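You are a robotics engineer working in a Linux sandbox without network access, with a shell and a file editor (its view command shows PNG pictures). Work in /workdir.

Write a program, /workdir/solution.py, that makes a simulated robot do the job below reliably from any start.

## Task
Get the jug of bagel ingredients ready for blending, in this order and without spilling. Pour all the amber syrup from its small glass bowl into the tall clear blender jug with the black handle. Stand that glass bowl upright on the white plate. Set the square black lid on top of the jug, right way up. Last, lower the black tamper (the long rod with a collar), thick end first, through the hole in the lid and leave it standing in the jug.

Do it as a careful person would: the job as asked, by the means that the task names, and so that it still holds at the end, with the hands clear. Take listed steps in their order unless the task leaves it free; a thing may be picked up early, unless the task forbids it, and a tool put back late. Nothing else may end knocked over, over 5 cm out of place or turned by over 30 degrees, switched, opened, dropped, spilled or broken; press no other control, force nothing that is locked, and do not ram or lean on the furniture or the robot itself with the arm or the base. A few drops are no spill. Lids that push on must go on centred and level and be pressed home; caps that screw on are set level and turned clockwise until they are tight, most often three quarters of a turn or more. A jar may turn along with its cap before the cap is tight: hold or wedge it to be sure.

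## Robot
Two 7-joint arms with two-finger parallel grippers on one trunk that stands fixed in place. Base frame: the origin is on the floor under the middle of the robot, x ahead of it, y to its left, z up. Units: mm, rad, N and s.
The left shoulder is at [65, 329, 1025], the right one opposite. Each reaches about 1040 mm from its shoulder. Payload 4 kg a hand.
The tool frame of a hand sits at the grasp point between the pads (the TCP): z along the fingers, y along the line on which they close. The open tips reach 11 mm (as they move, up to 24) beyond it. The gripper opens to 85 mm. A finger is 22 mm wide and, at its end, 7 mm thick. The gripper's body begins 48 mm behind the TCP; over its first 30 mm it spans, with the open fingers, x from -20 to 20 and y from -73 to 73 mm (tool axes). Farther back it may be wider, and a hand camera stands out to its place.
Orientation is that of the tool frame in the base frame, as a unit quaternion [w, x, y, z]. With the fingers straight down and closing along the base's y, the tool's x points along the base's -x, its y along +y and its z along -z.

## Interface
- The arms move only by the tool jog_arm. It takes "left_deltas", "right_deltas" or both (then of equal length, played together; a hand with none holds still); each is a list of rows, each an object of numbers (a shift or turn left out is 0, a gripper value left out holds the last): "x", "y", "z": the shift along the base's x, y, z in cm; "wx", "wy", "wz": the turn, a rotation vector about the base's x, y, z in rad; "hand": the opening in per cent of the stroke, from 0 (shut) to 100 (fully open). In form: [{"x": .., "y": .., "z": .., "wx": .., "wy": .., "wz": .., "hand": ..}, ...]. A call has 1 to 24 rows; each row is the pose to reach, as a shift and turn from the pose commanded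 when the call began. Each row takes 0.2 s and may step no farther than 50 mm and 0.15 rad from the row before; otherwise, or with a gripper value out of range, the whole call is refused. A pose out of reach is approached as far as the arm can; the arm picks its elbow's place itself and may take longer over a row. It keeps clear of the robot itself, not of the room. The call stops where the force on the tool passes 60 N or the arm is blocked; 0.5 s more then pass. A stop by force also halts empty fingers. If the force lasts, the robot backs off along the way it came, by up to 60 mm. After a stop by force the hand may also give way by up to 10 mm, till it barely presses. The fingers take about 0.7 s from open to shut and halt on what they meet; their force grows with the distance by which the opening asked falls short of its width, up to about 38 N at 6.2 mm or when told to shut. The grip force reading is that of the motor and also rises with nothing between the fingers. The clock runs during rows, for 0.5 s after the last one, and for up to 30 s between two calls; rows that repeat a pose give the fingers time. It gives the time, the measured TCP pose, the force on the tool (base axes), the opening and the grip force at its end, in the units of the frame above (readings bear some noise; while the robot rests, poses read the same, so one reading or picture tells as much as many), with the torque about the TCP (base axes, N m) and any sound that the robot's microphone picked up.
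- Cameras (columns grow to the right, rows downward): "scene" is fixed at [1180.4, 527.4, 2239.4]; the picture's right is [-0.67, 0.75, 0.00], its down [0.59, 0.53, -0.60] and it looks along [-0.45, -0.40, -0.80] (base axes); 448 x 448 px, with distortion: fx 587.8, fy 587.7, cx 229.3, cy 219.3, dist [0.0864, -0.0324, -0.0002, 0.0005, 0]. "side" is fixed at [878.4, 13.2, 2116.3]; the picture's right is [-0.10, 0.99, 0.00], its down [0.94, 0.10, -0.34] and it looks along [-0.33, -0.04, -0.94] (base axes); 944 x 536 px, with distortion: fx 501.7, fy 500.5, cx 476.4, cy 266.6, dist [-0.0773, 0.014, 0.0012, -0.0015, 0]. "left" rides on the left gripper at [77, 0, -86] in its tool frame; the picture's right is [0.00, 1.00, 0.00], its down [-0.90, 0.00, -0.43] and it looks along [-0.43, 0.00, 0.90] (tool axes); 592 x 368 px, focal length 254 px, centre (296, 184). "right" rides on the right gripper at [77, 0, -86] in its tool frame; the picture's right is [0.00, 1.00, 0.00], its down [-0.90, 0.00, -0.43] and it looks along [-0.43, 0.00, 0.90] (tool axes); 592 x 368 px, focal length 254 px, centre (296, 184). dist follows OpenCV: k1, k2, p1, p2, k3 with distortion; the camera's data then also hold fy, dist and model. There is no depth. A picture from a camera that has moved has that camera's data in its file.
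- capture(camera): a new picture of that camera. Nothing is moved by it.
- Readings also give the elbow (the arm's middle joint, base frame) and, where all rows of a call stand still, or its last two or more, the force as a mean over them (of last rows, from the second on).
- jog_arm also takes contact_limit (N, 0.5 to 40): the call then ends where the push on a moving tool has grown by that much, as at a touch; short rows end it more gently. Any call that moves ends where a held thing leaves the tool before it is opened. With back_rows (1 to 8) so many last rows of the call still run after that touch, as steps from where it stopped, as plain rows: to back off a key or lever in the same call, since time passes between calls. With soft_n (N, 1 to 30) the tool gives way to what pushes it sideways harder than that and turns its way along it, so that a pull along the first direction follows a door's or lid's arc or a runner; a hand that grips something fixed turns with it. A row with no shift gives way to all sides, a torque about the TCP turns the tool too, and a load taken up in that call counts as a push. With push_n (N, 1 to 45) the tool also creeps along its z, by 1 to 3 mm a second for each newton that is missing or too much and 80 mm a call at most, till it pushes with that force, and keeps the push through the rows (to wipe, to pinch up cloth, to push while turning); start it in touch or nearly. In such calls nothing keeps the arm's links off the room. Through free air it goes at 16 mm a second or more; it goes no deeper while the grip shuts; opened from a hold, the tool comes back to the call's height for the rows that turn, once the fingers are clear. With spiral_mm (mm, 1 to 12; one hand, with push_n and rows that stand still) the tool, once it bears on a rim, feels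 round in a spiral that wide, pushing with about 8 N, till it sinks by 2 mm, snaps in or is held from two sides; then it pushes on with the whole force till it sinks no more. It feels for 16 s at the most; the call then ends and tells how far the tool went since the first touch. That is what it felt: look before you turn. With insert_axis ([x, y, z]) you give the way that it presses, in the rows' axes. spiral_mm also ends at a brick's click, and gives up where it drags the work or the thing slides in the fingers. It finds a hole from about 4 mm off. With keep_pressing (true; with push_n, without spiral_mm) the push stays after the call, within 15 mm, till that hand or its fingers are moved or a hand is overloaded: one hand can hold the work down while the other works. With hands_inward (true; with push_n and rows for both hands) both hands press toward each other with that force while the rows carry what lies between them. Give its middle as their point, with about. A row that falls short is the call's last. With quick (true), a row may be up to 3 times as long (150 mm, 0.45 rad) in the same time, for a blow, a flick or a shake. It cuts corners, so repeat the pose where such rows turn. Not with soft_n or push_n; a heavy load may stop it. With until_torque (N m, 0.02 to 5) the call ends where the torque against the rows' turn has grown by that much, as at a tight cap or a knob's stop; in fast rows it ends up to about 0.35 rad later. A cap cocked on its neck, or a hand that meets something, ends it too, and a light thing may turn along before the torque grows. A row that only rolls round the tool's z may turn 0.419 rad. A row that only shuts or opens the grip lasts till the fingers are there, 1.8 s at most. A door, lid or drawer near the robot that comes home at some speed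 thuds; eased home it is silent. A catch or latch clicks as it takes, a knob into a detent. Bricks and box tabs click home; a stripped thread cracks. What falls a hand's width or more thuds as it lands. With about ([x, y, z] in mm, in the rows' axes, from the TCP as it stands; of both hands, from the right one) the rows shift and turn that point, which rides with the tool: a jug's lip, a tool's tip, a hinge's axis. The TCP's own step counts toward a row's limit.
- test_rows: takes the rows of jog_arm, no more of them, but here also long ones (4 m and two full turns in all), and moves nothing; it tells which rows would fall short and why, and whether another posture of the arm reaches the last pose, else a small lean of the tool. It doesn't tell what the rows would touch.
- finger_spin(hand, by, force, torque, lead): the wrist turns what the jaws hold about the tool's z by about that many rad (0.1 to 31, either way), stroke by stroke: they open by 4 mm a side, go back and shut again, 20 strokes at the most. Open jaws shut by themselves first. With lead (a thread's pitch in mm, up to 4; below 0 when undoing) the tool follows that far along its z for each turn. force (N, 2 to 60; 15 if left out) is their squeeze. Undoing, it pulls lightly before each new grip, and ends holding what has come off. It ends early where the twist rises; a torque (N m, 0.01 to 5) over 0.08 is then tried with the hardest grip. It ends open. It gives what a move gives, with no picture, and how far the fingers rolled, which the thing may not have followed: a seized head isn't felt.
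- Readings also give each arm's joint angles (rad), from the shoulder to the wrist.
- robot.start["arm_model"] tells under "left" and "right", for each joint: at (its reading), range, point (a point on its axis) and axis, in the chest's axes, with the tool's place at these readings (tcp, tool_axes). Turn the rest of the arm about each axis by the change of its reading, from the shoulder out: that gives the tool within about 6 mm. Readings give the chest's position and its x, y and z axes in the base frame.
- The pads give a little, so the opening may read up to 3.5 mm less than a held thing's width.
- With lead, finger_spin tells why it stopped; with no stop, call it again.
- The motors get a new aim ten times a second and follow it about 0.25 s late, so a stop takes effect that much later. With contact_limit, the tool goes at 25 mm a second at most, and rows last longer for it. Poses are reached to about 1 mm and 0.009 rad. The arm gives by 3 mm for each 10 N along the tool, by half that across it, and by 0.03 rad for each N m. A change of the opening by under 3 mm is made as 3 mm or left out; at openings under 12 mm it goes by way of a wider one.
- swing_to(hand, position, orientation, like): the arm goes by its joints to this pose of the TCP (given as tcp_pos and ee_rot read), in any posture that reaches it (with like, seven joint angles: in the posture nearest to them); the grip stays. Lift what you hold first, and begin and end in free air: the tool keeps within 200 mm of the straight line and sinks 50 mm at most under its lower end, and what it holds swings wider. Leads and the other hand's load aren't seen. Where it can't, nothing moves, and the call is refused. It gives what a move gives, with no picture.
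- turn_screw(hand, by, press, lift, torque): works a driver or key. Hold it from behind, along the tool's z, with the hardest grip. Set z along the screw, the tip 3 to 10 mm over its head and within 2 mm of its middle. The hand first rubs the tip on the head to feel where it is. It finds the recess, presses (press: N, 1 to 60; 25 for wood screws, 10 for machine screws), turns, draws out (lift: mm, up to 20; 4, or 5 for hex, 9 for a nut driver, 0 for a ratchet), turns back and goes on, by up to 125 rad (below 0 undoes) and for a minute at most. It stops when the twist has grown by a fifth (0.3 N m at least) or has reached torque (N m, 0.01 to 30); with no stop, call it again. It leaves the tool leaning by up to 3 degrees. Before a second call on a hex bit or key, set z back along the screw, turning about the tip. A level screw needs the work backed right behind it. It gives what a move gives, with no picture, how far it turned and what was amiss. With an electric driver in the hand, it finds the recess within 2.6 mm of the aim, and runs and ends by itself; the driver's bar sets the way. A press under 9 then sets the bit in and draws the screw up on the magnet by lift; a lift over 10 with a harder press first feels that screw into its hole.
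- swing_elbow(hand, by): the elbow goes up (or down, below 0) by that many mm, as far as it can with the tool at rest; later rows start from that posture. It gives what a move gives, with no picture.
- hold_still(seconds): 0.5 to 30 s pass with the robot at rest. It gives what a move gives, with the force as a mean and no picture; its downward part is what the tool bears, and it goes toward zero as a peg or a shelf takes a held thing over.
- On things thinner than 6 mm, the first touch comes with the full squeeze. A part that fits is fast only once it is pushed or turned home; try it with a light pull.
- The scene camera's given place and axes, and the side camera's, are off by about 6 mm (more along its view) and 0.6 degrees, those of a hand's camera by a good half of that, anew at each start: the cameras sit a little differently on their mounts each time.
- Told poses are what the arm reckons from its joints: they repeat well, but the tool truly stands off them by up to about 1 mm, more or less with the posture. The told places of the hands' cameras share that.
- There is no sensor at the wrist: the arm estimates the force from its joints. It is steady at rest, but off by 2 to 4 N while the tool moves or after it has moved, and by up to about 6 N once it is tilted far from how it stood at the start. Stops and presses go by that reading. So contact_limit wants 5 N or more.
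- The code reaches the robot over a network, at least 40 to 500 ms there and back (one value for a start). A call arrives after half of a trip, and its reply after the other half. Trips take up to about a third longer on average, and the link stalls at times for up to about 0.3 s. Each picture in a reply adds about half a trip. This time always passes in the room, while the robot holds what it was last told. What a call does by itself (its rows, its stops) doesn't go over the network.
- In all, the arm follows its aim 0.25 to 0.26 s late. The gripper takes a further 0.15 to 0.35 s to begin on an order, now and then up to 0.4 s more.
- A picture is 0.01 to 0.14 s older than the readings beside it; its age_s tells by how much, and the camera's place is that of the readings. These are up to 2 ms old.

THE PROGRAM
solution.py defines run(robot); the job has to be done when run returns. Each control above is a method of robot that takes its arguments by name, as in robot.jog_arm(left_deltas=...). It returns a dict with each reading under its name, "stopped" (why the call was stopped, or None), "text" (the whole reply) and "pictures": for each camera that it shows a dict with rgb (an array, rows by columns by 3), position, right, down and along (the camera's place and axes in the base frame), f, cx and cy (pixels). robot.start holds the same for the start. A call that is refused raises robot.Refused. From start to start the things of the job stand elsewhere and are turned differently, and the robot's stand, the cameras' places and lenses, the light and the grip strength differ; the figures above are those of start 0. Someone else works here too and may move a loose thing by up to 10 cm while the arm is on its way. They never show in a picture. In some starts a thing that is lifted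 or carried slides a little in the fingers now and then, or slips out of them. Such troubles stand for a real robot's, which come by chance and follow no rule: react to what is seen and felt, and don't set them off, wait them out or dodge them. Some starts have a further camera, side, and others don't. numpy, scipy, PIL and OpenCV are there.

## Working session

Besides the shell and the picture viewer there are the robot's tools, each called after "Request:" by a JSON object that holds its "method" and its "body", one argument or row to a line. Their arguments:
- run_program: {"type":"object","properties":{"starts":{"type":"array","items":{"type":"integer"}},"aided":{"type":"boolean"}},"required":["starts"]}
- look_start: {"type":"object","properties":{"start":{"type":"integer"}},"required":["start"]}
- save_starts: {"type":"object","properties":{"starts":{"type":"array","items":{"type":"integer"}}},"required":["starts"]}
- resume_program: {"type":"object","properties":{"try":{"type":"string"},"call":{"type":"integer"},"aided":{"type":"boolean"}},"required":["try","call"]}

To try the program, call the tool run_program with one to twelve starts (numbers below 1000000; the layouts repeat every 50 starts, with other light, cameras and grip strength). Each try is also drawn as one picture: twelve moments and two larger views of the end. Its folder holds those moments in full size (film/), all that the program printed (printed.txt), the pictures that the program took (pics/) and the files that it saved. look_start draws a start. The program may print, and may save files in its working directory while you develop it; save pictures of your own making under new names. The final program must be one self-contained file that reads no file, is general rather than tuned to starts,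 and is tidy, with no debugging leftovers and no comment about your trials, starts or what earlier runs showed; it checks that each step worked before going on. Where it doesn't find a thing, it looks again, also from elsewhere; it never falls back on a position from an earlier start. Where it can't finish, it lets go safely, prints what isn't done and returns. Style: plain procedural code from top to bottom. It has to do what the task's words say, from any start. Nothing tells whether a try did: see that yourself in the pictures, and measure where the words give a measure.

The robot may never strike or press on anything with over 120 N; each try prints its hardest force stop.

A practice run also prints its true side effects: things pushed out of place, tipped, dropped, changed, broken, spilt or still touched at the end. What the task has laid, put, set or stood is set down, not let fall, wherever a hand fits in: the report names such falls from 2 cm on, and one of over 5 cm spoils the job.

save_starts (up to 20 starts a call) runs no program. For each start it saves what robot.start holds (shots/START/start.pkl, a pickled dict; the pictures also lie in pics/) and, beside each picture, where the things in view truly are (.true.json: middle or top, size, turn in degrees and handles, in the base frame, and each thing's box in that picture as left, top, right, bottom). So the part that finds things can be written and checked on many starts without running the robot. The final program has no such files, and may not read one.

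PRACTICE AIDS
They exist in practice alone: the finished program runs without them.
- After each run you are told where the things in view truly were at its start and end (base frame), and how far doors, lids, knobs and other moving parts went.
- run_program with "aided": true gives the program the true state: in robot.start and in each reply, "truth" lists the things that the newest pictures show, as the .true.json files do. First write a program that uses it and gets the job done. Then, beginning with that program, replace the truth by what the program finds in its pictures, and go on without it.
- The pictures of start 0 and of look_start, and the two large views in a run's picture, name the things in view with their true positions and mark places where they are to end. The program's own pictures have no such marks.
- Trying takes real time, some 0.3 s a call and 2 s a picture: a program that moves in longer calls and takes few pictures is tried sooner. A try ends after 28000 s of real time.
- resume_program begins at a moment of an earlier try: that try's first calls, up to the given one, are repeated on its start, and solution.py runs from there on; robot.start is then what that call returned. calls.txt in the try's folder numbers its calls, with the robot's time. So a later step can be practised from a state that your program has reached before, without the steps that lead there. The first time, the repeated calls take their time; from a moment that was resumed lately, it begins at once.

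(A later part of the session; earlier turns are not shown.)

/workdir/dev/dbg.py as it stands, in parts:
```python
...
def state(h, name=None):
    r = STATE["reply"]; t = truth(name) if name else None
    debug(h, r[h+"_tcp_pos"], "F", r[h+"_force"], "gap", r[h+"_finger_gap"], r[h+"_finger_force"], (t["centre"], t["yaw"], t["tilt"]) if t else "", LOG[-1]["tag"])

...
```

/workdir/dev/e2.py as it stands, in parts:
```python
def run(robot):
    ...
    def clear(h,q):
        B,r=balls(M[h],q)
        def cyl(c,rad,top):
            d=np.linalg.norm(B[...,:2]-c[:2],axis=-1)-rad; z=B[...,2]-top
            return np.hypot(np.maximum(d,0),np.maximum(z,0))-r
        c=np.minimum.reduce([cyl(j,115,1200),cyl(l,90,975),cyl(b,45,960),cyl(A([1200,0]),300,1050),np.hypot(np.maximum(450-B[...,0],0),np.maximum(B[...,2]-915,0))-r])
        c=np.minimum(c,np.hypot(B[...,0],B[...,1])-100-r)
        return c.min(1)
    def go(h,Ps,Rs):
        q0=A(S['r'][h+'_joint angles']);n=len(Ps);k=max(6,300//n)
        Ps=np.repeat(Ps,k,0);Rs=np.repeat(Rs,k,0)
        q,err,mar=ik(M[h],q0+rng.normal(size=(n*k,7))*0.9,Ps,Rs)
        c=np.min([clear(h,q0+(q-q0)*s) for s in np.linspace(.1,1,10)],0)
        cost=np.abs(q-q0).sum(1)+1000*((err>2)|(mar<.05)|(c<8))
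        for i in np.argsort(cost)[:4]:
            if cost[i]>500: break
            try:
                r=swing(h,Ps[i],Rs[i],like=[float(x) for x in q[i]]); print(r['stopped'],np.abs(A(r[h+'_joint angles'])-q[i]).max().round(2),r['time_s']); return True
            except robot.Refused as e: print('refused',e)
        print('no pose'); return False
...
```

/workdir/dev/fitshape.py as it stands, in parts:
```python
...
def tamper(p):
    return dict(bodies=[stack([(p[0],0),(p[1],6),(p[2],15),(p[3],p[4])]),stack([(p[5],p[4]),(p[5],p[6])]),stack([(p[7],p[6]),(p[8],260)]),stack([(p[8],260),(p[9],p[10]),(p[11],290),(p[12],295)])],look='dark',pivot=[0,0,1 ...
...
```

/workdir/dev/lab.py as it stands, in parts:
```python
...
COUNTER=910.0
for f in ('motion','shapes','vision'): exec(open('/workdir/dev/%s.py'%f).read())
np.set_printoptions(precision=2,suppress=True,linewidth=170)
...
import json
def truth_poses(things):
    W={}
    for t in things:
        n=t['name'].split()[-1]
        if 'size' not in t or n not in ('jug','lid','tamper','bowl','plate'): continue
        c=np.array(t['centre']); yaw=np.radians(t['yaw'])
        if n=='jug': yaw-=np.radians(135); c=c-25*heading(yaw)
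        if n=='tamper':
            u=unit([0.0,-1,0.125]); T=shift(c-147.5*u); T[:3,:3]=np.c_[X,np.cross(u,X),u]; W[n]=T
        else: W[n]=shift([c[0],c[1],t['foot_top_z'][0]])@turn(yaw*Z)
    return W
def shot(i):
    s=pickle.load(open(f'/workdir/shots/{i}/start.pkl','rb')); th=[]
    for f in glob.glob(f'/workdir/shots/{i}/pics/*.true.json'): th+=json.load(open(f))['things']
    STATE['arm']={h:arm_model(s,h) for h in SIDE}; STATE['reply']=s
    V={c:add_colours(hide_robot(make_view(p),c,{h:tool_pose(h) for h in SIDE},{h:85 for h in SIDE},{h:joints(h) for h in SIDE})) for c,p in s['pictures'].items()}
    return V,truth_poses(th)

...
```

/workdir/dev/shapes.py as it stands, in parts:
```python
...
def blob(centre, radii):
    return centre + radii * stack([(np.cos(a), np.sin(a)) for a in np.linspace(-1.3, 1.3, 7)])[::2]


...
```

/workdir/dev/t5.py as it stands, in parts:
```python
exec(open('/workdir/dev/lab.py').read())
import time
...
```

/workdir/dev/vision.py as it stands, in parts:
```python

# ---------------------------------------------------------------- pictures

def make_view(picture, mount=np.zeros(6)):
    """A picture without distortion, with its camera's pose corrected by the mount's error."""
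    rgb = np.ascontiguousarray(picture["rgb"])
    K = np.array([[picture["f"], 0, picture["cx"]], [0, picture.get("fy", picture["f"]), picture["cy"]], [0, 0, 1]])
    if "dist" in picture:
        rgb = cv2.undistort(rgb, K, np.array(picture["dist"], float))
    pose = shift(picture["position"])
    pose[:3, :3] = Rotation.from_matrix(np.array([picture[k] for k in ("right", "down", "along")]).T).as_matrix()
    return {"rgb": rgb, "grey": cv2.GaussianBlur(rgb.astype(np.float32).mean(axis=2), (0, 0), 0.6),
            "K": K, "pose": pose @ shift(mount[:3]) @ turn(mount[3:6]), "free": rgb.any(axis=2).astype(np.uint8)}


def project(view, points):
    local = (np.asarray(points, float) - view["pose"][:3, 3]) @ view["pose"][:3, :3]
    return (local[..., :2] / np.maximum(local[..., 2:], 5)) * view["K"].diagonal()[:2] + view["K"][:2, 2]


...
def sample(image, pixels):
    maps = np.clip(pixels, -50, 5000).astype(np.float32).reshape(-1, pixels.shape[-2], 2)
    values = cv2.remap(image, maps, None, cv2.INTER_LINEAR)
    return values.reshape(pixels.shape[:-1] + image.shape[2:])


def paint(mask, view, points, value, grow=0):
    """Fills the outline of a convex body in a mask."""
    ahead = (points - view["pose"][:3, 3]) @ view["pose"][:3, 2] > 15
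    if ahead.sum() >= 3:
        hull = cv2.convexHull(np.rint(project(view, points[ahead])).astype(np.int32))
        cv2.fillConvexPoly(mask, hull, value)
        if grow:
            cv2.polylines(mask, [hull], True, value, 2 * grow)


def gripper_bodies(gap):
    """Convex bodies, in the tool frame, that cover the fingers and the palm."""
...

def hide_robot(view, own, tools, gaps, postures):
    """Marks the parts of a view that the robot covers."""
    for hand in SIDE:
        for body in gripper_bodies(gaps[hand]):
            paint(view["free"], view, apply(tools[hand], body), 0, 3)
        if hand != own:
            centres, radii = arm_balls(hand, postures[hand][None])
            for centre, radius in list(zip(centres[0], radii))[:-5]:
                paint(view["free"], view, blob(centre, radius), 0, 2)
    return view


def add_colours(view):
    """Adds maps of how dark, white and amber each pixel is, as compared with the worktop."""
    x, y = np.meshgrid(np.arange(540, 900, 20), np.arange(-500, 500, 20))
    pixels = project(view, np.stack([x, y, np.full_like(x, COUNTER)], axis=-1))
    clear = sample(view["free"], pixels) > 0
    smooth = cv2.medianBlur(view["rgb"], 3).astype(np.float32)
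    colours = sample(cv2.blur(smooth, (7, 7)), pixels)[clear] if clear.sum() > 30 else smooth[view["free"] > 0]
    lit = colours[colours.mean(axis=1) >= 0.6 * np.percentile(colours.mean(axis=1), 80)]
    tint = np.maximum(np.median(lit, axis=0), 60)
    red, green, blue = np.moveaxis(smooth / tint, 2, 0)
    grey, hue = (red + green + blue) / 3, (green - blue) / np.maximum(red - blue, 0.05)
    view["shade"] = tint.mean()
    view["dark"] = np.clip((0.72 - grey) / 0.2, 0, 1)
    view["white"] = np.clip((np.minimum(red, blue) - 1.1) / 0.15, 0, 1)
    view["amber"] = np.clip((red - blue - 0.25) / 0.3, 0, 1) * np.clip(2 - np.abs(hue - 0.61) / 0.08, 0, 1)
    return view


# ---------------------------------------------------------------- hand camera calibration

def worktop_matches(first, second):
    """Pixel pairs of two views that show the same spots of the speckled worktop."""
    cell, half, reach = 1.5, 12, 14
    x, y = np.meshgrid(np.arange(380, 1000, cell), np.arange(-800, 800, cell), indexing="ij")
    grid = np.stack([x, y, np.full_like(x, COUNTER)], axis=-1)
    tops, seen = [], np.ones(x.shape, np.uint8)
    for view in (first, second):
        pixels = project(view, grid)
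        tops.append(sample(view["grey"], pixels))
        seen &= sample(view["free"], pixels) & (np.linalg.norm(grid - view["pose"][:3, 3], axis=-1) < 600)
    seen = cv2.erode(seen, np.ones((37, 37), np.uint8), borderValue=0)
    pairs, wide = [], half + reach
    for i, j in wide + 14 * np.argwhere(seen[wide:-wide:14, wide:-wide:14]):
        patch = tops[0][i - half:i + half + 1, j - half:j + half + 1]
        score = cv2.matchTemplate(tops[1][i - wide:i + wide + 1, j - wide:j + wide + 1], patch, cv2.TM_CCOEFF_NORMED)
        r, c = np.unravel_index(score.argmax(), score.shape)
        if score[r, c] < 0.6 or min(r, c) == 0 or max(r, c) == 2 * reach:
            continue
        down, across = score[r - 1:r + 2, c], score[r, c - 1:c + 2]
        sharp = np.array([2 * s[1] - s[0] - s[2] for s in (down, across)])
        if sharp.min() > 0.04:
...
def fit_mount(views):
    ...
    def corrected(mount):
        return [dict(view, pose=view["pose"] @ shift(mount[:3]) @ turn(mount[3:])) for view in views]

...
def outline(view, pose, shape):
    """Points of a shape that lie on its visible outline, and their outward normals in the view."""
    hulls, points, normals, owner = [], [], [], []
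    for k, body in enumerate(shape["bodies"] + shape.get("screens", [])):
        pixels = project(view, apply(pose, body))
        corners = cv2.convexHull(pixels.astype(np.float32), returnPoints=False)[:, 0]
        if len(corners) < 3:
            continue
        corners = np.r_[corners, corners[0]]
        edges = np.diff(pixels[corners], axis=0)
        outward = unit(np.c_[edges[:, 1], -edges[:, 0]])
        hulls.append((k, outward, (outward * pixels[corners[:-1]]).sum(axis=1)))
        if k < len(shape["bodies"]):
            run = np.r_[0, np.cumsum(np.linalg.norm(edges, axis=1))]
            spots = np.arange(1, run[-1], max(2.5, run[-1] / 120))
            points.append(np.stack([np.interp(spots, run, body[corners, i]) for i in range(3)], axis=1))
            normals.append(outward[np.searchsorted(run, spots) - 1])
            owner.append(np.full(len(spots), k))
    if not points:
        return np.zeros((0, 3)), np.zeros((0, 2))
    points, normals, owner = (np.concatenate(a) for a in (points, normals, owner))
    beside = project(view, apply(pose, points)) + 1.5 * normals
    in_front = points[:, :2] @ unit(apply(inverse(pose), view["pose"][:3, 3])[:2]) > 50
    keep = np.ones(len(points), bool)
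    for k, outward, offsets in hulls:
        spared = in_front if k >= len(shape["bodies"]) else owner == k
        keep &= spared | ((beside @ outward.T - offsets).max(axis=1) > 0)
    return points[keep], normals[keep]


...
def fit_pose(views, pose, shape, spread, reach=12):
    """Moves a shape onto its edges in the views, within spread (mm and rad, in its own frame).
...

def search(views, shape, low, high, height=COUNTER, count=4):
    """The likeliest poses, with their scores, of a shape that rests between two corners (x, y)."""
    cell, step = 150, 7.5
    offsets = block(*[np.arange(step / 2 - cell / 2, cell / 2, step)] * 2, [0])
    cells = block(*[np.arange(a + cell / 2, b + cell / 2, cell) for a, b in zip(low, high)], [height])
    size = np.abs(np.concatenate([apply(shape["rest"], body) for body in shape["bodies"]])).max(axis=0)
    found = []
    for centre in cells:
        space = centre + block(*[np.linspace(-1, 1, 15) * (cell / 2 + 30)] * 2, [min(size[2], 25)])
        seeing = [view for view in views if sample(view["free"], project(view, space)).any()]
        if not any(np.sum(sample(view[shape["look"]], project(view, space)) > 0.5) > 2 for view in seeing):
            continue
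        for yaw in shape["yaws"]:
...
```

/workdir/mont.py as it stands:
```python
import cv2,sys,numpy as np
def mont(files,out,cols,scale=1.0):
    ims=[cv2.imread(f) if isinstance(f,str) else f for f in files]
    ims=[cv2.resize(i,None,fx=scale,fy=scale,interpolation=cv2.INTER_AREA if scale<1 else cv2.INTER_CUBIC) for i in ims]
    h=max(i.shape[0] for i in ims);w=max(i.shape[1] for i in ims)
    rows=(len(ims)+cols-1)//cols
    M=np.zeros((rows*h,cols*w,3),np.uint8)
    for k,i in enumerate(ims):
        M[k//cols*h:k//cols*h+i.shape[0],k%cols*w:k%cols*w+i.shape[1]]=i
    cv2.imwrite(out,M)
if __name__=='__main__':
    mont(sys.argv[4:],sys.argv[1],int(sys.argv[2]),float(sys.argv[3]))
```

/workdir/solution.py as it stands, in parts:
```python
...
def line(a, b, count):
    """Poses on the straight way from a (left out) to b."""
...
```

```bash
cd /workdir && ls start0/pics; cat start0/pics/000_scene.json | head -c 1500; echo; grep -h "lid_\|tamper_in\|end$" runs/00[5-9]_*/dbg.txt | grep -v "lid_pre\|lid_grip\|lid_held" | cut -c1-170; python - <<'EOF'
import pickle,cv2,numpy as np
from mont import mont
ims=[]
for d in ('006_start2','009_start5'):
    L=pickle.load(open(f'runs/{d}/log.pkl','rb'))
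    for e in L:
        if e['tag'] in('lid_on','end'): ims.append(e['pic']['rgb'][:300,110:480,::-1])
mont(ims,'v/a.png',4,1.25)
EOF
```

```text
000_left.json
000_left.png
000_right.json
000_right.png
000_scene.json
000_scene.png
000_side.json
000_side.png
{"position": [1180.4, 527.4, 2239.4], "right": [-0.6665, 0.7455, 0.0], "down": [0.5946, 0.5317, -0.6031], "along": [-0.4496, -0.402, -0.7977], "f": 587.8, "cx": 229.3, "cy": 219.3, "fy": 587.7, "dist": [0.0864, -0.0324, -0.0002, 0.0005, 0], "model": "radial", "age_s": 0.085}
 139.7 right [553.8, -51.0, 1284.4] F [0.4, 0.4, -2.2] gap 38.4 41.3 ([555.0, -95.0, 1251.0], -1.0, 0) lid_over
 143.7 right [552.6, -50.8, 1248.6] F [-2.3, 1.3, -0.3] gap 38.8 41.7 ([554.0, -95.0, 1216.0], -1.0, 0) lid_down
 145.8 right [554.0, -50.9, 1248.7] F [-0.3, 1.3, -0.4] gap 58.0 0.0 ([553.0, -96.0, 1212.0], -2.0, 3) lid_free
 148.4 right [492.0, -50.8, 1313.7] F [0.5, 0.7, -1.4] gap 58.0 0.0 ([553.0, -96.0, 1212.0], -2.0, 3) lid_on
 192.6 right [552.9, -95.4, 1279.7] F [-0.4, -0.1, -0.6] gap 28.9 41.6 ([555.0, -95.0, 1203.0], -31.0, 1) tamper_in
 197.2 right [464.0, -108.9, 1299.6] F [0.7, 0.8, -1.8] gap 70.9 0.0 ([556.0, -94.0, 1201.0], -31.0, 3) end
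```

View /workdir/v/a.png

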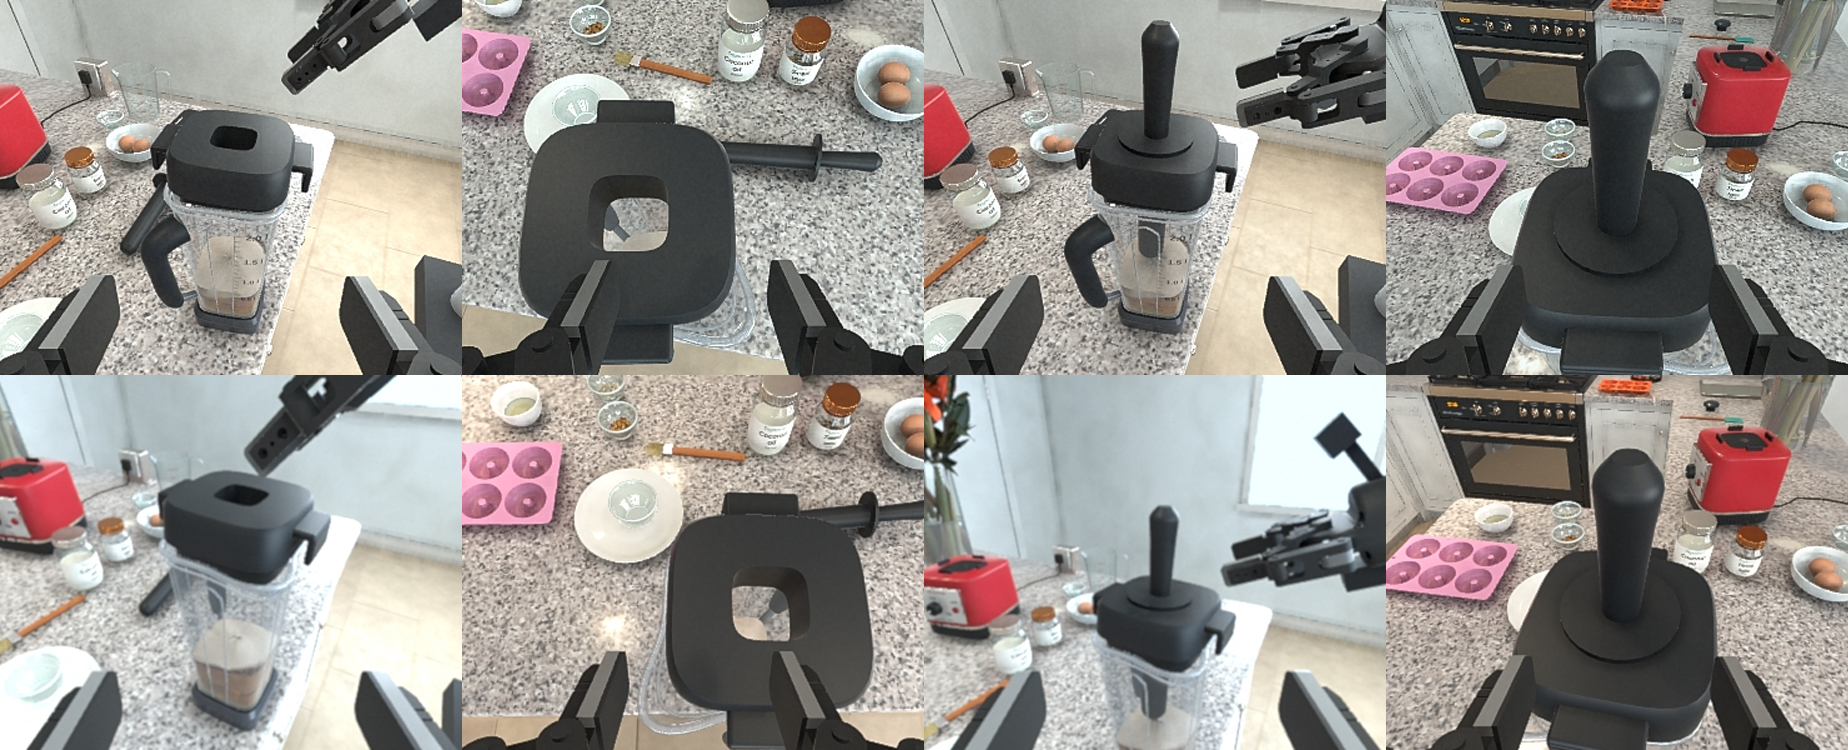

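```bash
cd /workdir && mkdir -p old && cp dev/*.py old/ && cat > dev/motion.py <<'EOF'
"""Pours the syrup into the blender jug, stands its bowl on the plate, and fits the lid and the tamper.

Things are found by fitting their outlines to the pictures of the hand cameras. One hand works while
the other watches the jug. Lengths are in mm, angles in rad, and poses are 4 x 4 matrices in the base frame.
"""
import cv2
import numpy as np
from scipy.optimize import least_squares
from scipy.spatial.transform import Rotation

X, Y, Z = np.eye(3)
SIDE = {"left": 1.0, "right": -1.0}
OTHER = {"left": "right", "right": "left"}
CAMERA_AT = np.array([77.0, 0.0, -86.0])

STATE = {}  # the robot, its latest readings and its arm and camera models
WORLD = {}  # the pose in which each thing was last seen
HELD = {}  # the hand that holds a thing, the thing's name and its pose in the tool frame


class Stuck(Exception):
    """A step that could not be done."""


class Slipped(Stuck):
    """The held thing has left the fingers."""


# ---------------------------------------------------------------- geometry

def unit(v):
    v = np.asarray(v, float)
    return v / np.linalg.norm(v, axis=-1, keepdims=True)


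def heading(angle):
    return np.array([np.cos(angle), np.sin(angle), 0.0])


def bearing(v):
    return np.arctan2(v[1], v[0])


def shift(v):
    T = np.eye(4)
    T[:3, 3] = v
    return T


def turn(vector):
    T = np.eye(4)
    T[:3, :3] = cv2.Rodrigues(np.asarray(vector, float))[0]
    return T


def turn_vector(T):
    return Rotation.from_matrix(T[..., :3, :3]).as_rotvec()


def apply(T, points):
    return np.asarray(points, float) @ T[:3, :3].T + T[:3, 3]


def inverse(T):
    return np.linalg.inv(T)


def tilt_of(T):
    return np.arccos(np.clip(T[2, 2], -1, 1))


def apart(a, b):
    """How far two poses differ: the distance plus the way that the turn moves a point 80 mm out."""
    return np.linalg.norm(a[:3, 3] - b[:3, 3]) + 80 * np.linalg.norm(turn_vector(inverse(a) @ b))


def raised(T, height):
    return shift(height * Z) @ T


def backed(T, distance):
    return T @ shift(-distance * Z)


def aimed(point, yaw, pitch):
    """Tool pose whose fingers lean from straight down towards yaw, with the camera on top."""
    return shift(point) @ turn(yaw * Z) @ turn(-pitch * Y) @ turn(np.pi * X)


def sweep(a, b, count, via=()):
    """Poses from a (left out) to b that turn evenly while they pass through the points via."""
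    points = np.array([a[:3, 3], *via, b[:3, 3]])
    run = np.r_[0, np.cumsum(np.linalg.norm(np.diff(points, axis=0), axis=1) + 1e-3)]
    parts = np.arange(1, count + 1) / count
    poses = np.tile(np.eye(4), (count, 1, 1))
    poses[:, :3, :3] = Rotation.from_rotvec(parts[:, None] * turn_vector(b @ inverse(a))).as_matrix() @ a[:3, :3]
    poses[:, :3, 3] = np.transpose([np.interp(parts * run[-1], run, points[:, k]) for k in range(3)])
    return list(poses)


def ring(radius, z, power=2.0, count=40):
    """Points on a level circle or, with a higher power, on a rounded square."""
    a = np.arange(count) * 2 * np.pi / count
    c, s = np.cos(a), np.sin(a)
    r = radius / (np.abs(c) ** power + np.abs(s) ** power) ** (1 / power)
    return np.c_[r * c, r * s, np.full(count, float(z))]


def stack(profile, power=2.0):
    return np.concatenate([ring(radius, z, power) for radius, z in profile])


def block(xs, ys, zs):
    return np.array([[x, y, z] for x in xs for y in ys for z in zs], float)


def ball(centre, radius):
    return centre + radius * stack([(np.cos(a), np.sin(a)) for a in np.linspace(-1.3, 1.3, 7)])[::2]


# ---------------------------------------------------------------- the things

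COUNTER = 910.0
WORKTOP = np.array([[380.0, -675.0], [980.0, 675.0]])
JUG_HEIGHT, LID_HEIGHT, LID_SINKS, COLLAR_AT = 289.0, 64.0, 15.0, 191.0
BOWL_HEIGHT, BOWL_RADIUS, PLATE_FLOOR = 50.0, 42.0, 7.0
CORNERWISE = turn(np.pi / 4 * Z)
HANDLE = [ball([r, 0, z], radius) for r, z, radius in
          ((83.4, 238.6, 19.2), (108.6, 228.7, 16.4), (111.9, 208.2, 14.5), (106.2, 126, 14.8), (99.2, 100, 12))]
JUG_GLASS = np.r_[apply(CORNERWISE, stack([(53, 42), (69, JUG_HEIGHT)], 4.5)), ring(15, JUG_HEIGHT) - 97 * X]
FIXED = 1e-6

# Each thing in its own frame. bodies: convex parts that make its outline. screen: what hides its far
# parts. look: its colour. rest and yaws: its poses on the worktop. resting and loose: how far a fit may
# shift and turn it about pivot, on the worktop and off it. balls: its bulk. width: the least grip on it.
SHAPES = {
    "jug": {
        "bodies": [apply(CORNERWISE, stack([(57.6, 0), (57.5, 28), (50.3, 41)], 6.2))]
        + [np.r_[a, b] for a, b in zip(HANDLE, HANDLE[1:])],
        "screen": apply(CORNERWISE, stack([(53, 44), (60, 140), (62, 200)], 4.5)),
        "look": "dark", "rest": np.eye(4), "yaws": np.radians(np.arange(0, 360, 12)),
        "pivot": [0, 0, 0], "resting": [15, 15, 1, 0.002, 0.002, 0.2]},
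    "lid": {
        "bodies": [stack([(66.9, 25), (64.2, 59), (60.9, LID_HEIGHT)], 4.1), stack([(56.9, 0), (57.4, 25)], 3.9)]
        + [block((s * a, s * 85.5), (-26.5, 26.5), (z, 54)) for s in (1, -1) for a, z in ((60, 48), (79.6, 24))],
        "look": "dark", "rest": np.eye(4), "yaws": np.radians(np.arange(0, 180, 15)),
        "pivot": [0, 0, 50], "resting": [15, 15, 1, 0.004, 0.004, 0.2], "loose": [8, 8, 8, 0.1, 0.1, 0.1],
        "balls": np.c_[np.r_[block((-33, 33), (-33, 33), [34]), block((-55, 55), [0], [34])], np.full(6, 38)],
        "width": 15},
    "tamper": {
        "bodies": [stack([(7.9, 0), (14.2, 6), (17.4, 15), (19.6, COLLAR_AT)]),
                   stack([(39.6, COLLAR_AT), (39.6, 195.6)]), stack([(12.7, 195.6), (14.6, 260)]),
                   stack([(14.6, 260), (16.3, 279.4), (13.5, 290), (8.4, 295)])],
        "look": "dark", "rest": shift(34 * Z) @ turn((np.pi / 2 - 0.124) * Y) @ shift(-147.5 * Z),
        "yaws": np.radians(np.arange(0, 360, 10)),
        "pivot": [0, 0, 205], "resting": [1, 15, 15, 0.2, 0.005, FIXED], "loose": [6, 6, 8, 0.1, 0.1, FIXED],
        "balls": np.c_[block([0], [0], (18, 55, 95, 135, 193, 275)), (20, 20, 22, 22, 40, 20)],
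        "width": 15},
    "bowl": {
        "bodies": [stack([(22, 4), (30, 16)])], "rim": ring(40.5, BOWL_HEIGHT - 1, count=72),
        "look": "amber", "rest": np.eye(4), "yaws": [0],
        "pivot": [0, 0, 47], "resting": [15, 15, 1, FIXED, FIXED, FIXED], "loose": [4, 3, 4, 0.06, 0.12, FIXED],
        "balls": np.array([[0, 0, 38, 46]]), "width": 2.5},
    "plate": {
        "bodies": [stack([(99, 19)])], "look": "white", "rest": np.eye(4), "yaws": [0],
        "pivot": [0, 0, 0], "resting": [15, 15, 1, FIXED, FIXED, FIXED]},
}

# Upright posts (x, y, z of the top, radius) in each thing's frame that the arms keep clear of.
POSTS = {"jug": [[0, 0, JUG_HEIGHT, 84], [-85, 0, JUG_HEIGHT, 28], [108, 0, 258, 22]],
         "lid": [[0, 0, LID_HEIGHT, 88]], "bowl": [[0, 0, BOWL_HEIGHT, 44]], "plate": [[0, 0, 20, 100]],
         "tamper": [[0, 0, 20, 22], [0, 0, 110, 22], [0, 0, 193, 40], [0, 0, 280, 20]]}


# ---------------------------------------------------------------- arm model and path checks

# Balls (x, y, z, radius) in the tool frame that cover the wrist, camera and gripper.
HAND_BALLS = np.array([
    [0, 0, -300, 52], [0, 0, -245, 50], [0, 0, -195, 46], [0, 0, -150, 44], [0, 0, -110, 42],
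    [62, 25, -125, 34], [62, -25, -125, 34], [72, 0, -100, 26],
    [0, 45, -65, 26], [0, -45, -65, 26], [0, 42, -30, 20], [0, -42, -30, 20],
    [0, 0, 8, 14]], float)
UNUSABLE = 100.0


def arm_model(start, hand):
    told = start["arm_model"][hand]
    origin, axes = np.array(start["chest position"]), np.array(start["chest axes"])
    axis = unit(np.array(told["axis"]) @ axes)
    tool = shift(origin + np.array(told["tcp"]) @ axes)
    tool[:3, :3] = Rotation.from_matrix((np.array(told["tool_axes"]) @ axes).T).as_matrix()
    return {"at": np.array(told["at"]), "range": np.array(told["range"]), "axis": axis, "tool": tool,
            "point": origin + np.array(told["point"]) @ axes,
            "skew": np.cross(np.eye(3)[None], axis[:, None])}


def shoulder(hand):
    return STATE["arm"][hand]["point"][1]


def joints(hand):
    return np.array(STATE["reply"][hand + "_joint angles"], float)


def forward(hand, q):
    """Tool poses, joint points and joint axes for a batch of postures."""
    arm = STATE["arm"][hand]
    T = np.tile(np.eye(4), (len(q), 1, 1))
    points, axes = np.zeros((2, len(q), 7, 3))
    for i in range(7):
        points[:, i] = T[:, :3, :3] @ arm["point"][i] + T[:, :3, 3]
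        axes[:, i] = T[:, :3, :3] @ arm["axis"][i]
        a, K = (q[:, i] - arm["at"][i])[:, None, None], arm["skew"][i]
        T[:, :3, :3] = T[:, :3, :3] @ (np.eye(3) + np.sin(a) * K + (1 - np.cos(a)) * (K @ K))
        T[:, :3, 3] = points[:, i] - T[:, :3, :3] @ arm["point"][i]
    return T @ arm["tool"], points, axes


def solve(hand, q, goals, rounds):
    """Moves a batch of postures to tool poses, shunning joint ends. Gives postures and misses."""
    low, high = STATE["arm"][hand]["range"].T
    for k in range(rounds + 1):
        T, points, axes = forward(hand, q)
        error = np.c_[(goals[:, :3, 3] - T[:, :3, 3]) / 300,
                      turn_vector(goals[:, :3, :3] @ T[:, :3, :3].transpose(0, 2, 1))]
        if k == rounds:
            return q, 300 * np.linalg.norm(error, axis=1)
        Jt = np.concatenate([np.cross(axes, T[:, None, :3, 3] - points) / 300, axes], axis=2)
        J = Jt.transpose(0, 2, 1)
        drift = 0.2 * (k < rounds - 1) * (np.exp((low - q) / 0.25) - np.exp((q - high) / 0.25))
        rest = np.linalg.solve(J @ Jt + 1e-3 * np.eye(6), error[..., None] - J @ drift[..., None])
        dq = drift + (Jt @ rest)[..., 0]
        q = np.clip(q + dq / np.maximum(1, np.abs(dq).max(axis=1) / 0.4)[:, None], low, high)


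def arm_balls(hand, q, load=None):
    """Centres and radii of balls that cover the arm, its hand and the balls of a load."""
    T, points, _ = forward(hand, q)
    carried = HAND_BALLS if load is None else np.r_[HAND_BALLS, load]
    links = [points[:, a] + s * (points[:, b] - points[:, a])
             for a, b in ((1, 3), (3, 5)) for s in (0.2, 0.4, 0.6, 0.8, 1.0)]
    centres = np.concatenate([np.stack(links, axis=1),
                              carried[:, :3] @ T[:, :3, :3].transpose(0, 2, 1) + T[:, None, :3, 3]], axis=1)
    return centres, np.r_[np.full(len(links), 52.0), carried[:, 3]]


def load_balls(name, grip):
    balls = SHAPES[name]["balls"]
    return np.c_[apply(grip, balls[:, :3]), balls[:, 3]]


def obstacles(skip=()):
    """Posts for the counter, the robot's mast, the known things and the clutter behind them."""
    posts = [[1300, 0, COUNTER, 1000], [0, 0, 2500, 70]]
    for name, pose in WORLD.items():
        if name not in skip and name != HELD.get("name"):
            for *point, radius in POSTS[name]:
                posts.append([*(apply(pose, point) + (name == "tamper") * radius * Z), radius])
    if WORLD:
        posts.append([max(pose[0, 3] for pose in WORLD.values()) + 135 + 5000, 0, COUNTER + 130, 5000])
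    return np.array(posts, float)


def room_left(centres, radii, posts):
    """Least gap between balls and posts."""
    beside = np.linalg.norm(centres[..., None, :2] - posts[:, :2], axis=-1) - posts[:, 3]
    above = centres[..., None, 2] - posts[:, 2]
    gap = np.where((beside > 0) & (above > 0), np.hypot(beside, above), np.maximum(beside, above))
    return (gap.min(axis=-1) - radii).min(axis=-1)


def rate_paths(hand, paths, q, posts, load=None):
    """Plays paths of equal length on the arm model, from posture q. Gives their costs and last postures."""
    paths = np.array(paths)
    low, high = STATE["arm"][hand]["range"].T
    others, other_radii = arm_balls(OTHER[hand], joints(OTHER[hand])[None])

    def clearance(postures):
        centres, radii = arm_balls(hand, postures, load)
        between = np.linalg.norm(centres[:, 4:, None] - others[0, 4:], axis=-1) - other_radii[4:] - radii[4:, None]
        return np.minimum(room_left(centres, radii, posts), between.min(axis=(1, 2)) - 30)

    least_gap = min(6, clearance(q[None])[0] - 3)
    least_margin = min(0.03, np.minimum(q - low, high - q).min() - 0.02)
    q = np.tile(q, (len(paths), 1))
    cost, peak, faults = np.zeros((3, len(paths)))
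    for k in range(paths.shape[1]):
        before = q
        q, miss = solve(hand, q, paths[:, k], 4)
        gap, margin = clearance(q), np.minimum(q - low, high - q).min(axis=1)
        bend = np.minimum(np.abs(q[:, 5]), q[:, 3] - 0.15)
        strain = (60 * np.clip(1 - margin / 0.3, 0, 1) ** 2 + 30 * np.clip(1 - bend / 0.4, 0, 1) ** 2
                  + 60 * np.clip(1 - gap / 45, 0, 1) ** 2)
        faults += (miss > 4) | (gap < least_gap) | (margin < least_margin)
        cost += np.linalg.norm(q - before, axis=1) + 0.5 * strain / paths.shape[1]
        peak = np.maximum(peak, strain * (k > 1))
    return np.minimum(cost + 0.2 * peak, UNUSABLE - 1) + UNUSABLE * (faults > 0), q


def ways_between(hand, start, goal):
    """Some free-air paths of the tool from start to goal."""
    a, b = start[:3, 3], goal[:3, 3]
    aside, top = shoulder(hand) + [340, 30 * SIDE[hand], 200], max(a[2], b[2])
    vias = [[], [np.r_[a[:2], top], np.r_[b[:2], top]], [np.r_[a[:2], top + 60], np.r_[b[:2], top + 60]],
            [a - 90 * start[:3, 2], b - 90 * goal[:3, 2]], [(a + b) / 4 + aside / 2], [aside],
            [np.r_[(a[:2] + aside[:2]) / 2, top + 10]], [np.r_[(b[:2] + aside[:2]) / 2, top + 10]]]
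    return [sweep(start, goal, 24, via) for via in vias]


def plan(hand, start, q, goals, posts, load=None):
    """The best way to each goal, itself a short path. Gives the ways, their costs and the last postures."""
    ways = np.array([ways_between(hand, start, goal[0]) for goal in goals])
    paths = [[*way, *goal[1:]] for options, goal in zip(ways, goals) for way in options]
    cost, q = rate_paths(hand, paths, q, posts, load)
    cost, q = cost.reshape(len(goals), -1), q.reshape(len(goals), -1, 7)
    best = np.arange(len(goals)), cost.argmin(axis=1)
    return ways[best], cost[best], q[best]


# ---------------------------------------------------------------- moving

def order(name, **arguments):
    reply = getattr(STATE["robot"], name)(**arguments)
    if "left_tcp_pos" in reply:
        STATE["reply"] = reply
    return reply


def tool_pose(hand):
    w, x, y, z = STATE["reply"][hand + "_ee_rot"]
    T = shift(STATE["reply"][hand + "_tcp_pos"])
    T[:3, :3] = Rotation.from_quat([x, y, z, w]).as_matrix()
    return T


def finger_gap(hand):
    return STATE["reply"][hand + "_finger_gap"]


def held_pose():
    return tool_pose(HELD["hand"]) @ HELD["grip"]


def tool_for(pose):
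    """The tool pose that brings the held thing to a pose."""
    return pose @ inverse(HELD["grip"])


def feel_grip():
    if HELD and finger_gap(HELD["hand"]) < SHAPES[HELD["name"]]["width"]:
        raise Slipped("the %s slipped out of the fingers" % HELD["name"])


def next_rows(poses, pace):
    """Cuts the poses of up to 24 rows, eased at both ends, from a path. Gives them and the rest of the path."""
    poses = np.array(poses)
    moves = np.linalg.norm(np.diff(poses[:, :3, 3], axis=0), axis=1) / 44
    turns = np.linalg.norm(turn_vector(poses[1:, :3, :3] @ poses[:-1, :3, :3].transpose(0, 2, 1)), axis=1) / 0.13
    run = np.r_[0, np.cumsum(np.maximum(moves, turns) / pace + 1e-6)]
    calls = np.ceil(run[-1] / 22)
    length = run[-1] / calls
    count = int(np.ceil(length)) + (2 if length > 1 else 0)
    steps = np.minimum(1, np.minimum(np.arange(count) + 0.5, count - np.arange(count) - 0.5) / 2)
    cut = []
    for s in length * np.cumsum(steps) / steps.sum():
        i = min(np.searchsorted(run, s, side="right") - 1, len(poses) - 2)
        part = (s - run[i]) / (run[i + 1] - run[i])
        T = turn(part * turn_vector(poses[i + 1] @ inverse(poses[i]))) @ poses[i]
        T[:3, 3] = poses[i, :3, 3] + part * (poses[i + 1, :3, 3] - poses[i, :3, 3])
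        cut.append(T)
    return cut, list(poses[i + 1:]) if calls > 1 else []


def follow(hand, poses, pace=1.0, opening=None, **options):
    """Takes the tool through the poses. Tells whether it got to the last one without a stop."""
    poses = list(poses)
    while poses:
        origin = tool_pose(hand)
        cut, poses = next_rows([origin] + poses, pace)
        rows = [dict(zip(("x", "y", "z", "wx", "wy", "wz"),
                         np.r_[(T[:3, 3] - origin[:3, 3]) / 10, turn_vector(T @ inverse(origin))].tolist()))
                for T in cut]
        if opening is not None:
            rows[0]["hand"] = opening / 0.85
        stopped = order("jog_arm", **{hand + "_deltas": rows}, **options)["stopped"]
        if stopped and HELD:
            order("hold_still", seconds=0.6)
        feel_grip()
        if stopped or apart(cut[-1], tool_pose(hand)) > 9:
            debug("short", hand, stopped, (inverse(cut[-1]) @ tool_pose(hand))[:3, 3])
            return False
    return True


def set_fingers(hand, opening):
    order("jog_arm", **{hand + "_deltas": [{"hand": opening / 0.85}] * 4})
    return finger_gap(hand)


def travel(hand, goals, skip=(), pace=1.0, opening=None, surcharge=None):
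    """Goes through free air to the start of the handiest goal, each a short path. Gives its index."""
    load = load_balls(HELD["name"], HELD["grip"]) if HELD.get("hand") == hand else None
    shunned = np.zeros(len(goals))
    for _ in range(4):
        ways, cost, q = plan(hand, tool_pose(hand), joints(hand), goals, obstacles(skip), load)
        if surcharge:
            cost = cost + [surcharge(i, q[i]) if cost[i] < UNUSABLE else 0 for i in range(len(goals))]
        best = np.argmin(cost + shunned)
        debug("travel", hand, best, cost[best].round(1), (cost < UNUSABLE).sum(), len(cost), goals[best][0][:3, 3])
        if cost[best] >= UNUSABLE:
            break
        if apart(tool_pose(hand), goals[best][0]) < 3 and opening is None or follow(hand, ways[best], pace, opening):
            return best
        shunned[best] += 10
    raise Stuck("the %s arm finds no clear way" % hand)
EOF
python - <<'EOF'
s=open('/workdir/dev/vision.py').read()
s=s.replace("blob(centre, radius)","ball(centre, radius)")
s=s.replace('''def hide_robot(view, own, tools, gaps, postures):
    """Marks the parts of a view that the robot covers."""
    for hand in SIDE:
        for body in gripper_bodies(gaps[hand]):
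            paint(view["free"], view, apply(tools[hand], body), 0, 3)
        if hand != own:
            centres, radii = arm_balls(hand, postures[hand][None])
            for centre, radius in list(zip(centres[0], radii))[:-5]:
                paint(view["free"], view, ball(centre, radius), 0, 2)
    return view
''','''def hide_robot(view):
    """Marks the parts of a view that the robot covers."""
    for hand in SIDE:
        for body in gripper_bodies(finger_gap(hand)):
            cover(view, apply(tool_pose(hand), body), 3)
        if hand != view["camera"]:
            centres, radii = arm_balls(hand, joints(hand)[None])
            for centre, radius in list(zip(centres[0], radii))[:-5]:
                cover(view, ball(centre, radius), 2)


def hide_others(view, name, pose=None):
    """A copy of a view that leaves out where other things cover a thing or blend with it."""
    view = dict(view, free=view["free"].copy())
    eye = view["pose"][:2, 3]
    for other, place in WORLD.items():
        place = held_pose() if other == HELD.get("name") else place
        if other != name and SHAPES[other]["look"] == "dark":
            for body in SHAPES[other]["bodies"]:
                cover(view, apply(place, body), 2)
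        if other == "jug" != name and (pose is None or pose[2, 3] < COUNTER + 150
                                       and np.linalg.norm(place[:2, 3] - eye) < np.linalg.norm(pose[:2, 3] - eye)):
            cover(view, apply(place, JUG_GLASS), 1)
        if other == "bowl" != name and other == HELD.get("name"):
            cover(view, apply(place, stack([(25, 0), (BOWL_RADIUS, 30), (BOWL_RADIUS, BOWL_HEIGHT)])), 2)
    return view
''')
s=s.replace('''def paint(mask, view, points, value, grow=0):
    """Fills the outline of a convex body in a mask."""''','''def cover(view, points, grow):
    """Marks the pixels of a convex body, and some around them, as not free."""''')
s=s.replace('''        cv2.fillConvexPoly(mask, hull, value)
        if grow:
            cv2.polylines(mask, [hull], True, value, 2 * grow)
''','''        cv2.fillConvexPoly(view["free"], hull, 0)
        cv2.polylines(view["free"], [hull], True, 0, 2 * grow)
''')
a=s.index("def make_view"); b=s.index("def project")
s=s[:a]+s[b:]
s=s.replace('''np.clip(2 - np.abs(hue - 0.61) / 0.08, 0, 1)
    return view
''','''np.clip(2 - np.abs(hue - 0.61) / 0.08, 0, 1)


def remounted(view, error):
    return dict(view, pose=view["pose"] @ shift(error[:3]) @ turn(error[3:]))


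def make_view(camera, picture):
    """A picture without distortion, with its camera's pose, its colour maps and its free parts."""
    rgb = np.ascontiguousarray(picture["rgb"])
    K = np.array([[picture["f"], 0, picture["cx"]], [0, picture.get("fy", picture["f"]), picture["cy"]], [0, 0, 1]])
    if "dist" in picture:
        rgb = cv2.undistort(rgb, K, np.array(picture["dist"], float))
    pose = shift(picture["position"])
    pose[:3, :3] = Rotation.from_matrix(np.array([picture[k] for k in ("right", "down", "along")]).T).as_matrix()
    view = {"camera": camera, "rgb": rgb, "K": K, "pose": pose, "free": rgb.any(axis=2).astype(np.uint8),
            "grey": cv2.GaussianBlur(rgb.astype(np.float32).mean(axis=2), (0, 0), 0.6)}
    view = remounted(view, STATE["mount"].get(camera, np.zeros(6)))
    hide_robot(view)
    add_colours(view)
    return view


def look(camera):
    return make_view(camera, order("capture", camera=camera)["pictures"][camera])
''')
s=s.replace('''        return [dict(view, pose=view["pose"] @ shift(mount[:3]) @ turn(mount[3:])) for view in views]''','''        return [remounted(view, mount) for view in views]''')
s=s.replace('''shape["bodies"] + shape.get("screens", [])''','''shape["bodies"] + ([shape["screen"]] if "screen" in shape else [])''')
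s=s.replace("cell, step = 150, 7.5","cell, step = 150, 10")
s=s.replace("def search(views, shape, low, high, height=COUNTER, count=4):","def search(views, shape, low, high, count=4):").replace("zip(low, high)], [height])","zip(low, high)], [COUNTER])")
open('/workdir/dev/vision.py','w').write(s)
EOF
cat > dev/job.py <<'EOF'


# ---------------------------------------------------------------- keeping track of the things

SURE, LIKELY = 0.8, 0.5  # shares of a thing's outline that lie on edges


def recognise(name, views, corners):
    """Searches a part of the worktop for a thing. Gives the best fitting pose and its share."""
    shape = SHAPES[name]
    fits = [(None, 0.0)]
    for score, guess in search([hide_others(view, name) for view in views], shape, *corners):
        if score > 0.1 and fits[-1][1] < SURE:
            fits.append(fit_pose([hide_others(view, name, guess) for view in views], guess, shape, shape["resting"]))
            debug("  candidate", name, round(score, 2), fits[-1][0][:3, 3], round(fits[-1][1], 2))
    return max(fits, key=lambda fit: fit[1])


def around(pose, name):
    """Corners of the part of the worktop to which a thing may have been moved from a pose."""
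    centre = (pose @ inverse(SHAPES[name]["rest"]))[:2, 3]
    return centre - 150, centre + 150


def locate(name, views):
    """Brings the pose of a thing on the worktop up to date. Tells whether the views show it."""
    shape, before = SHAPES[name], WORLD[name]
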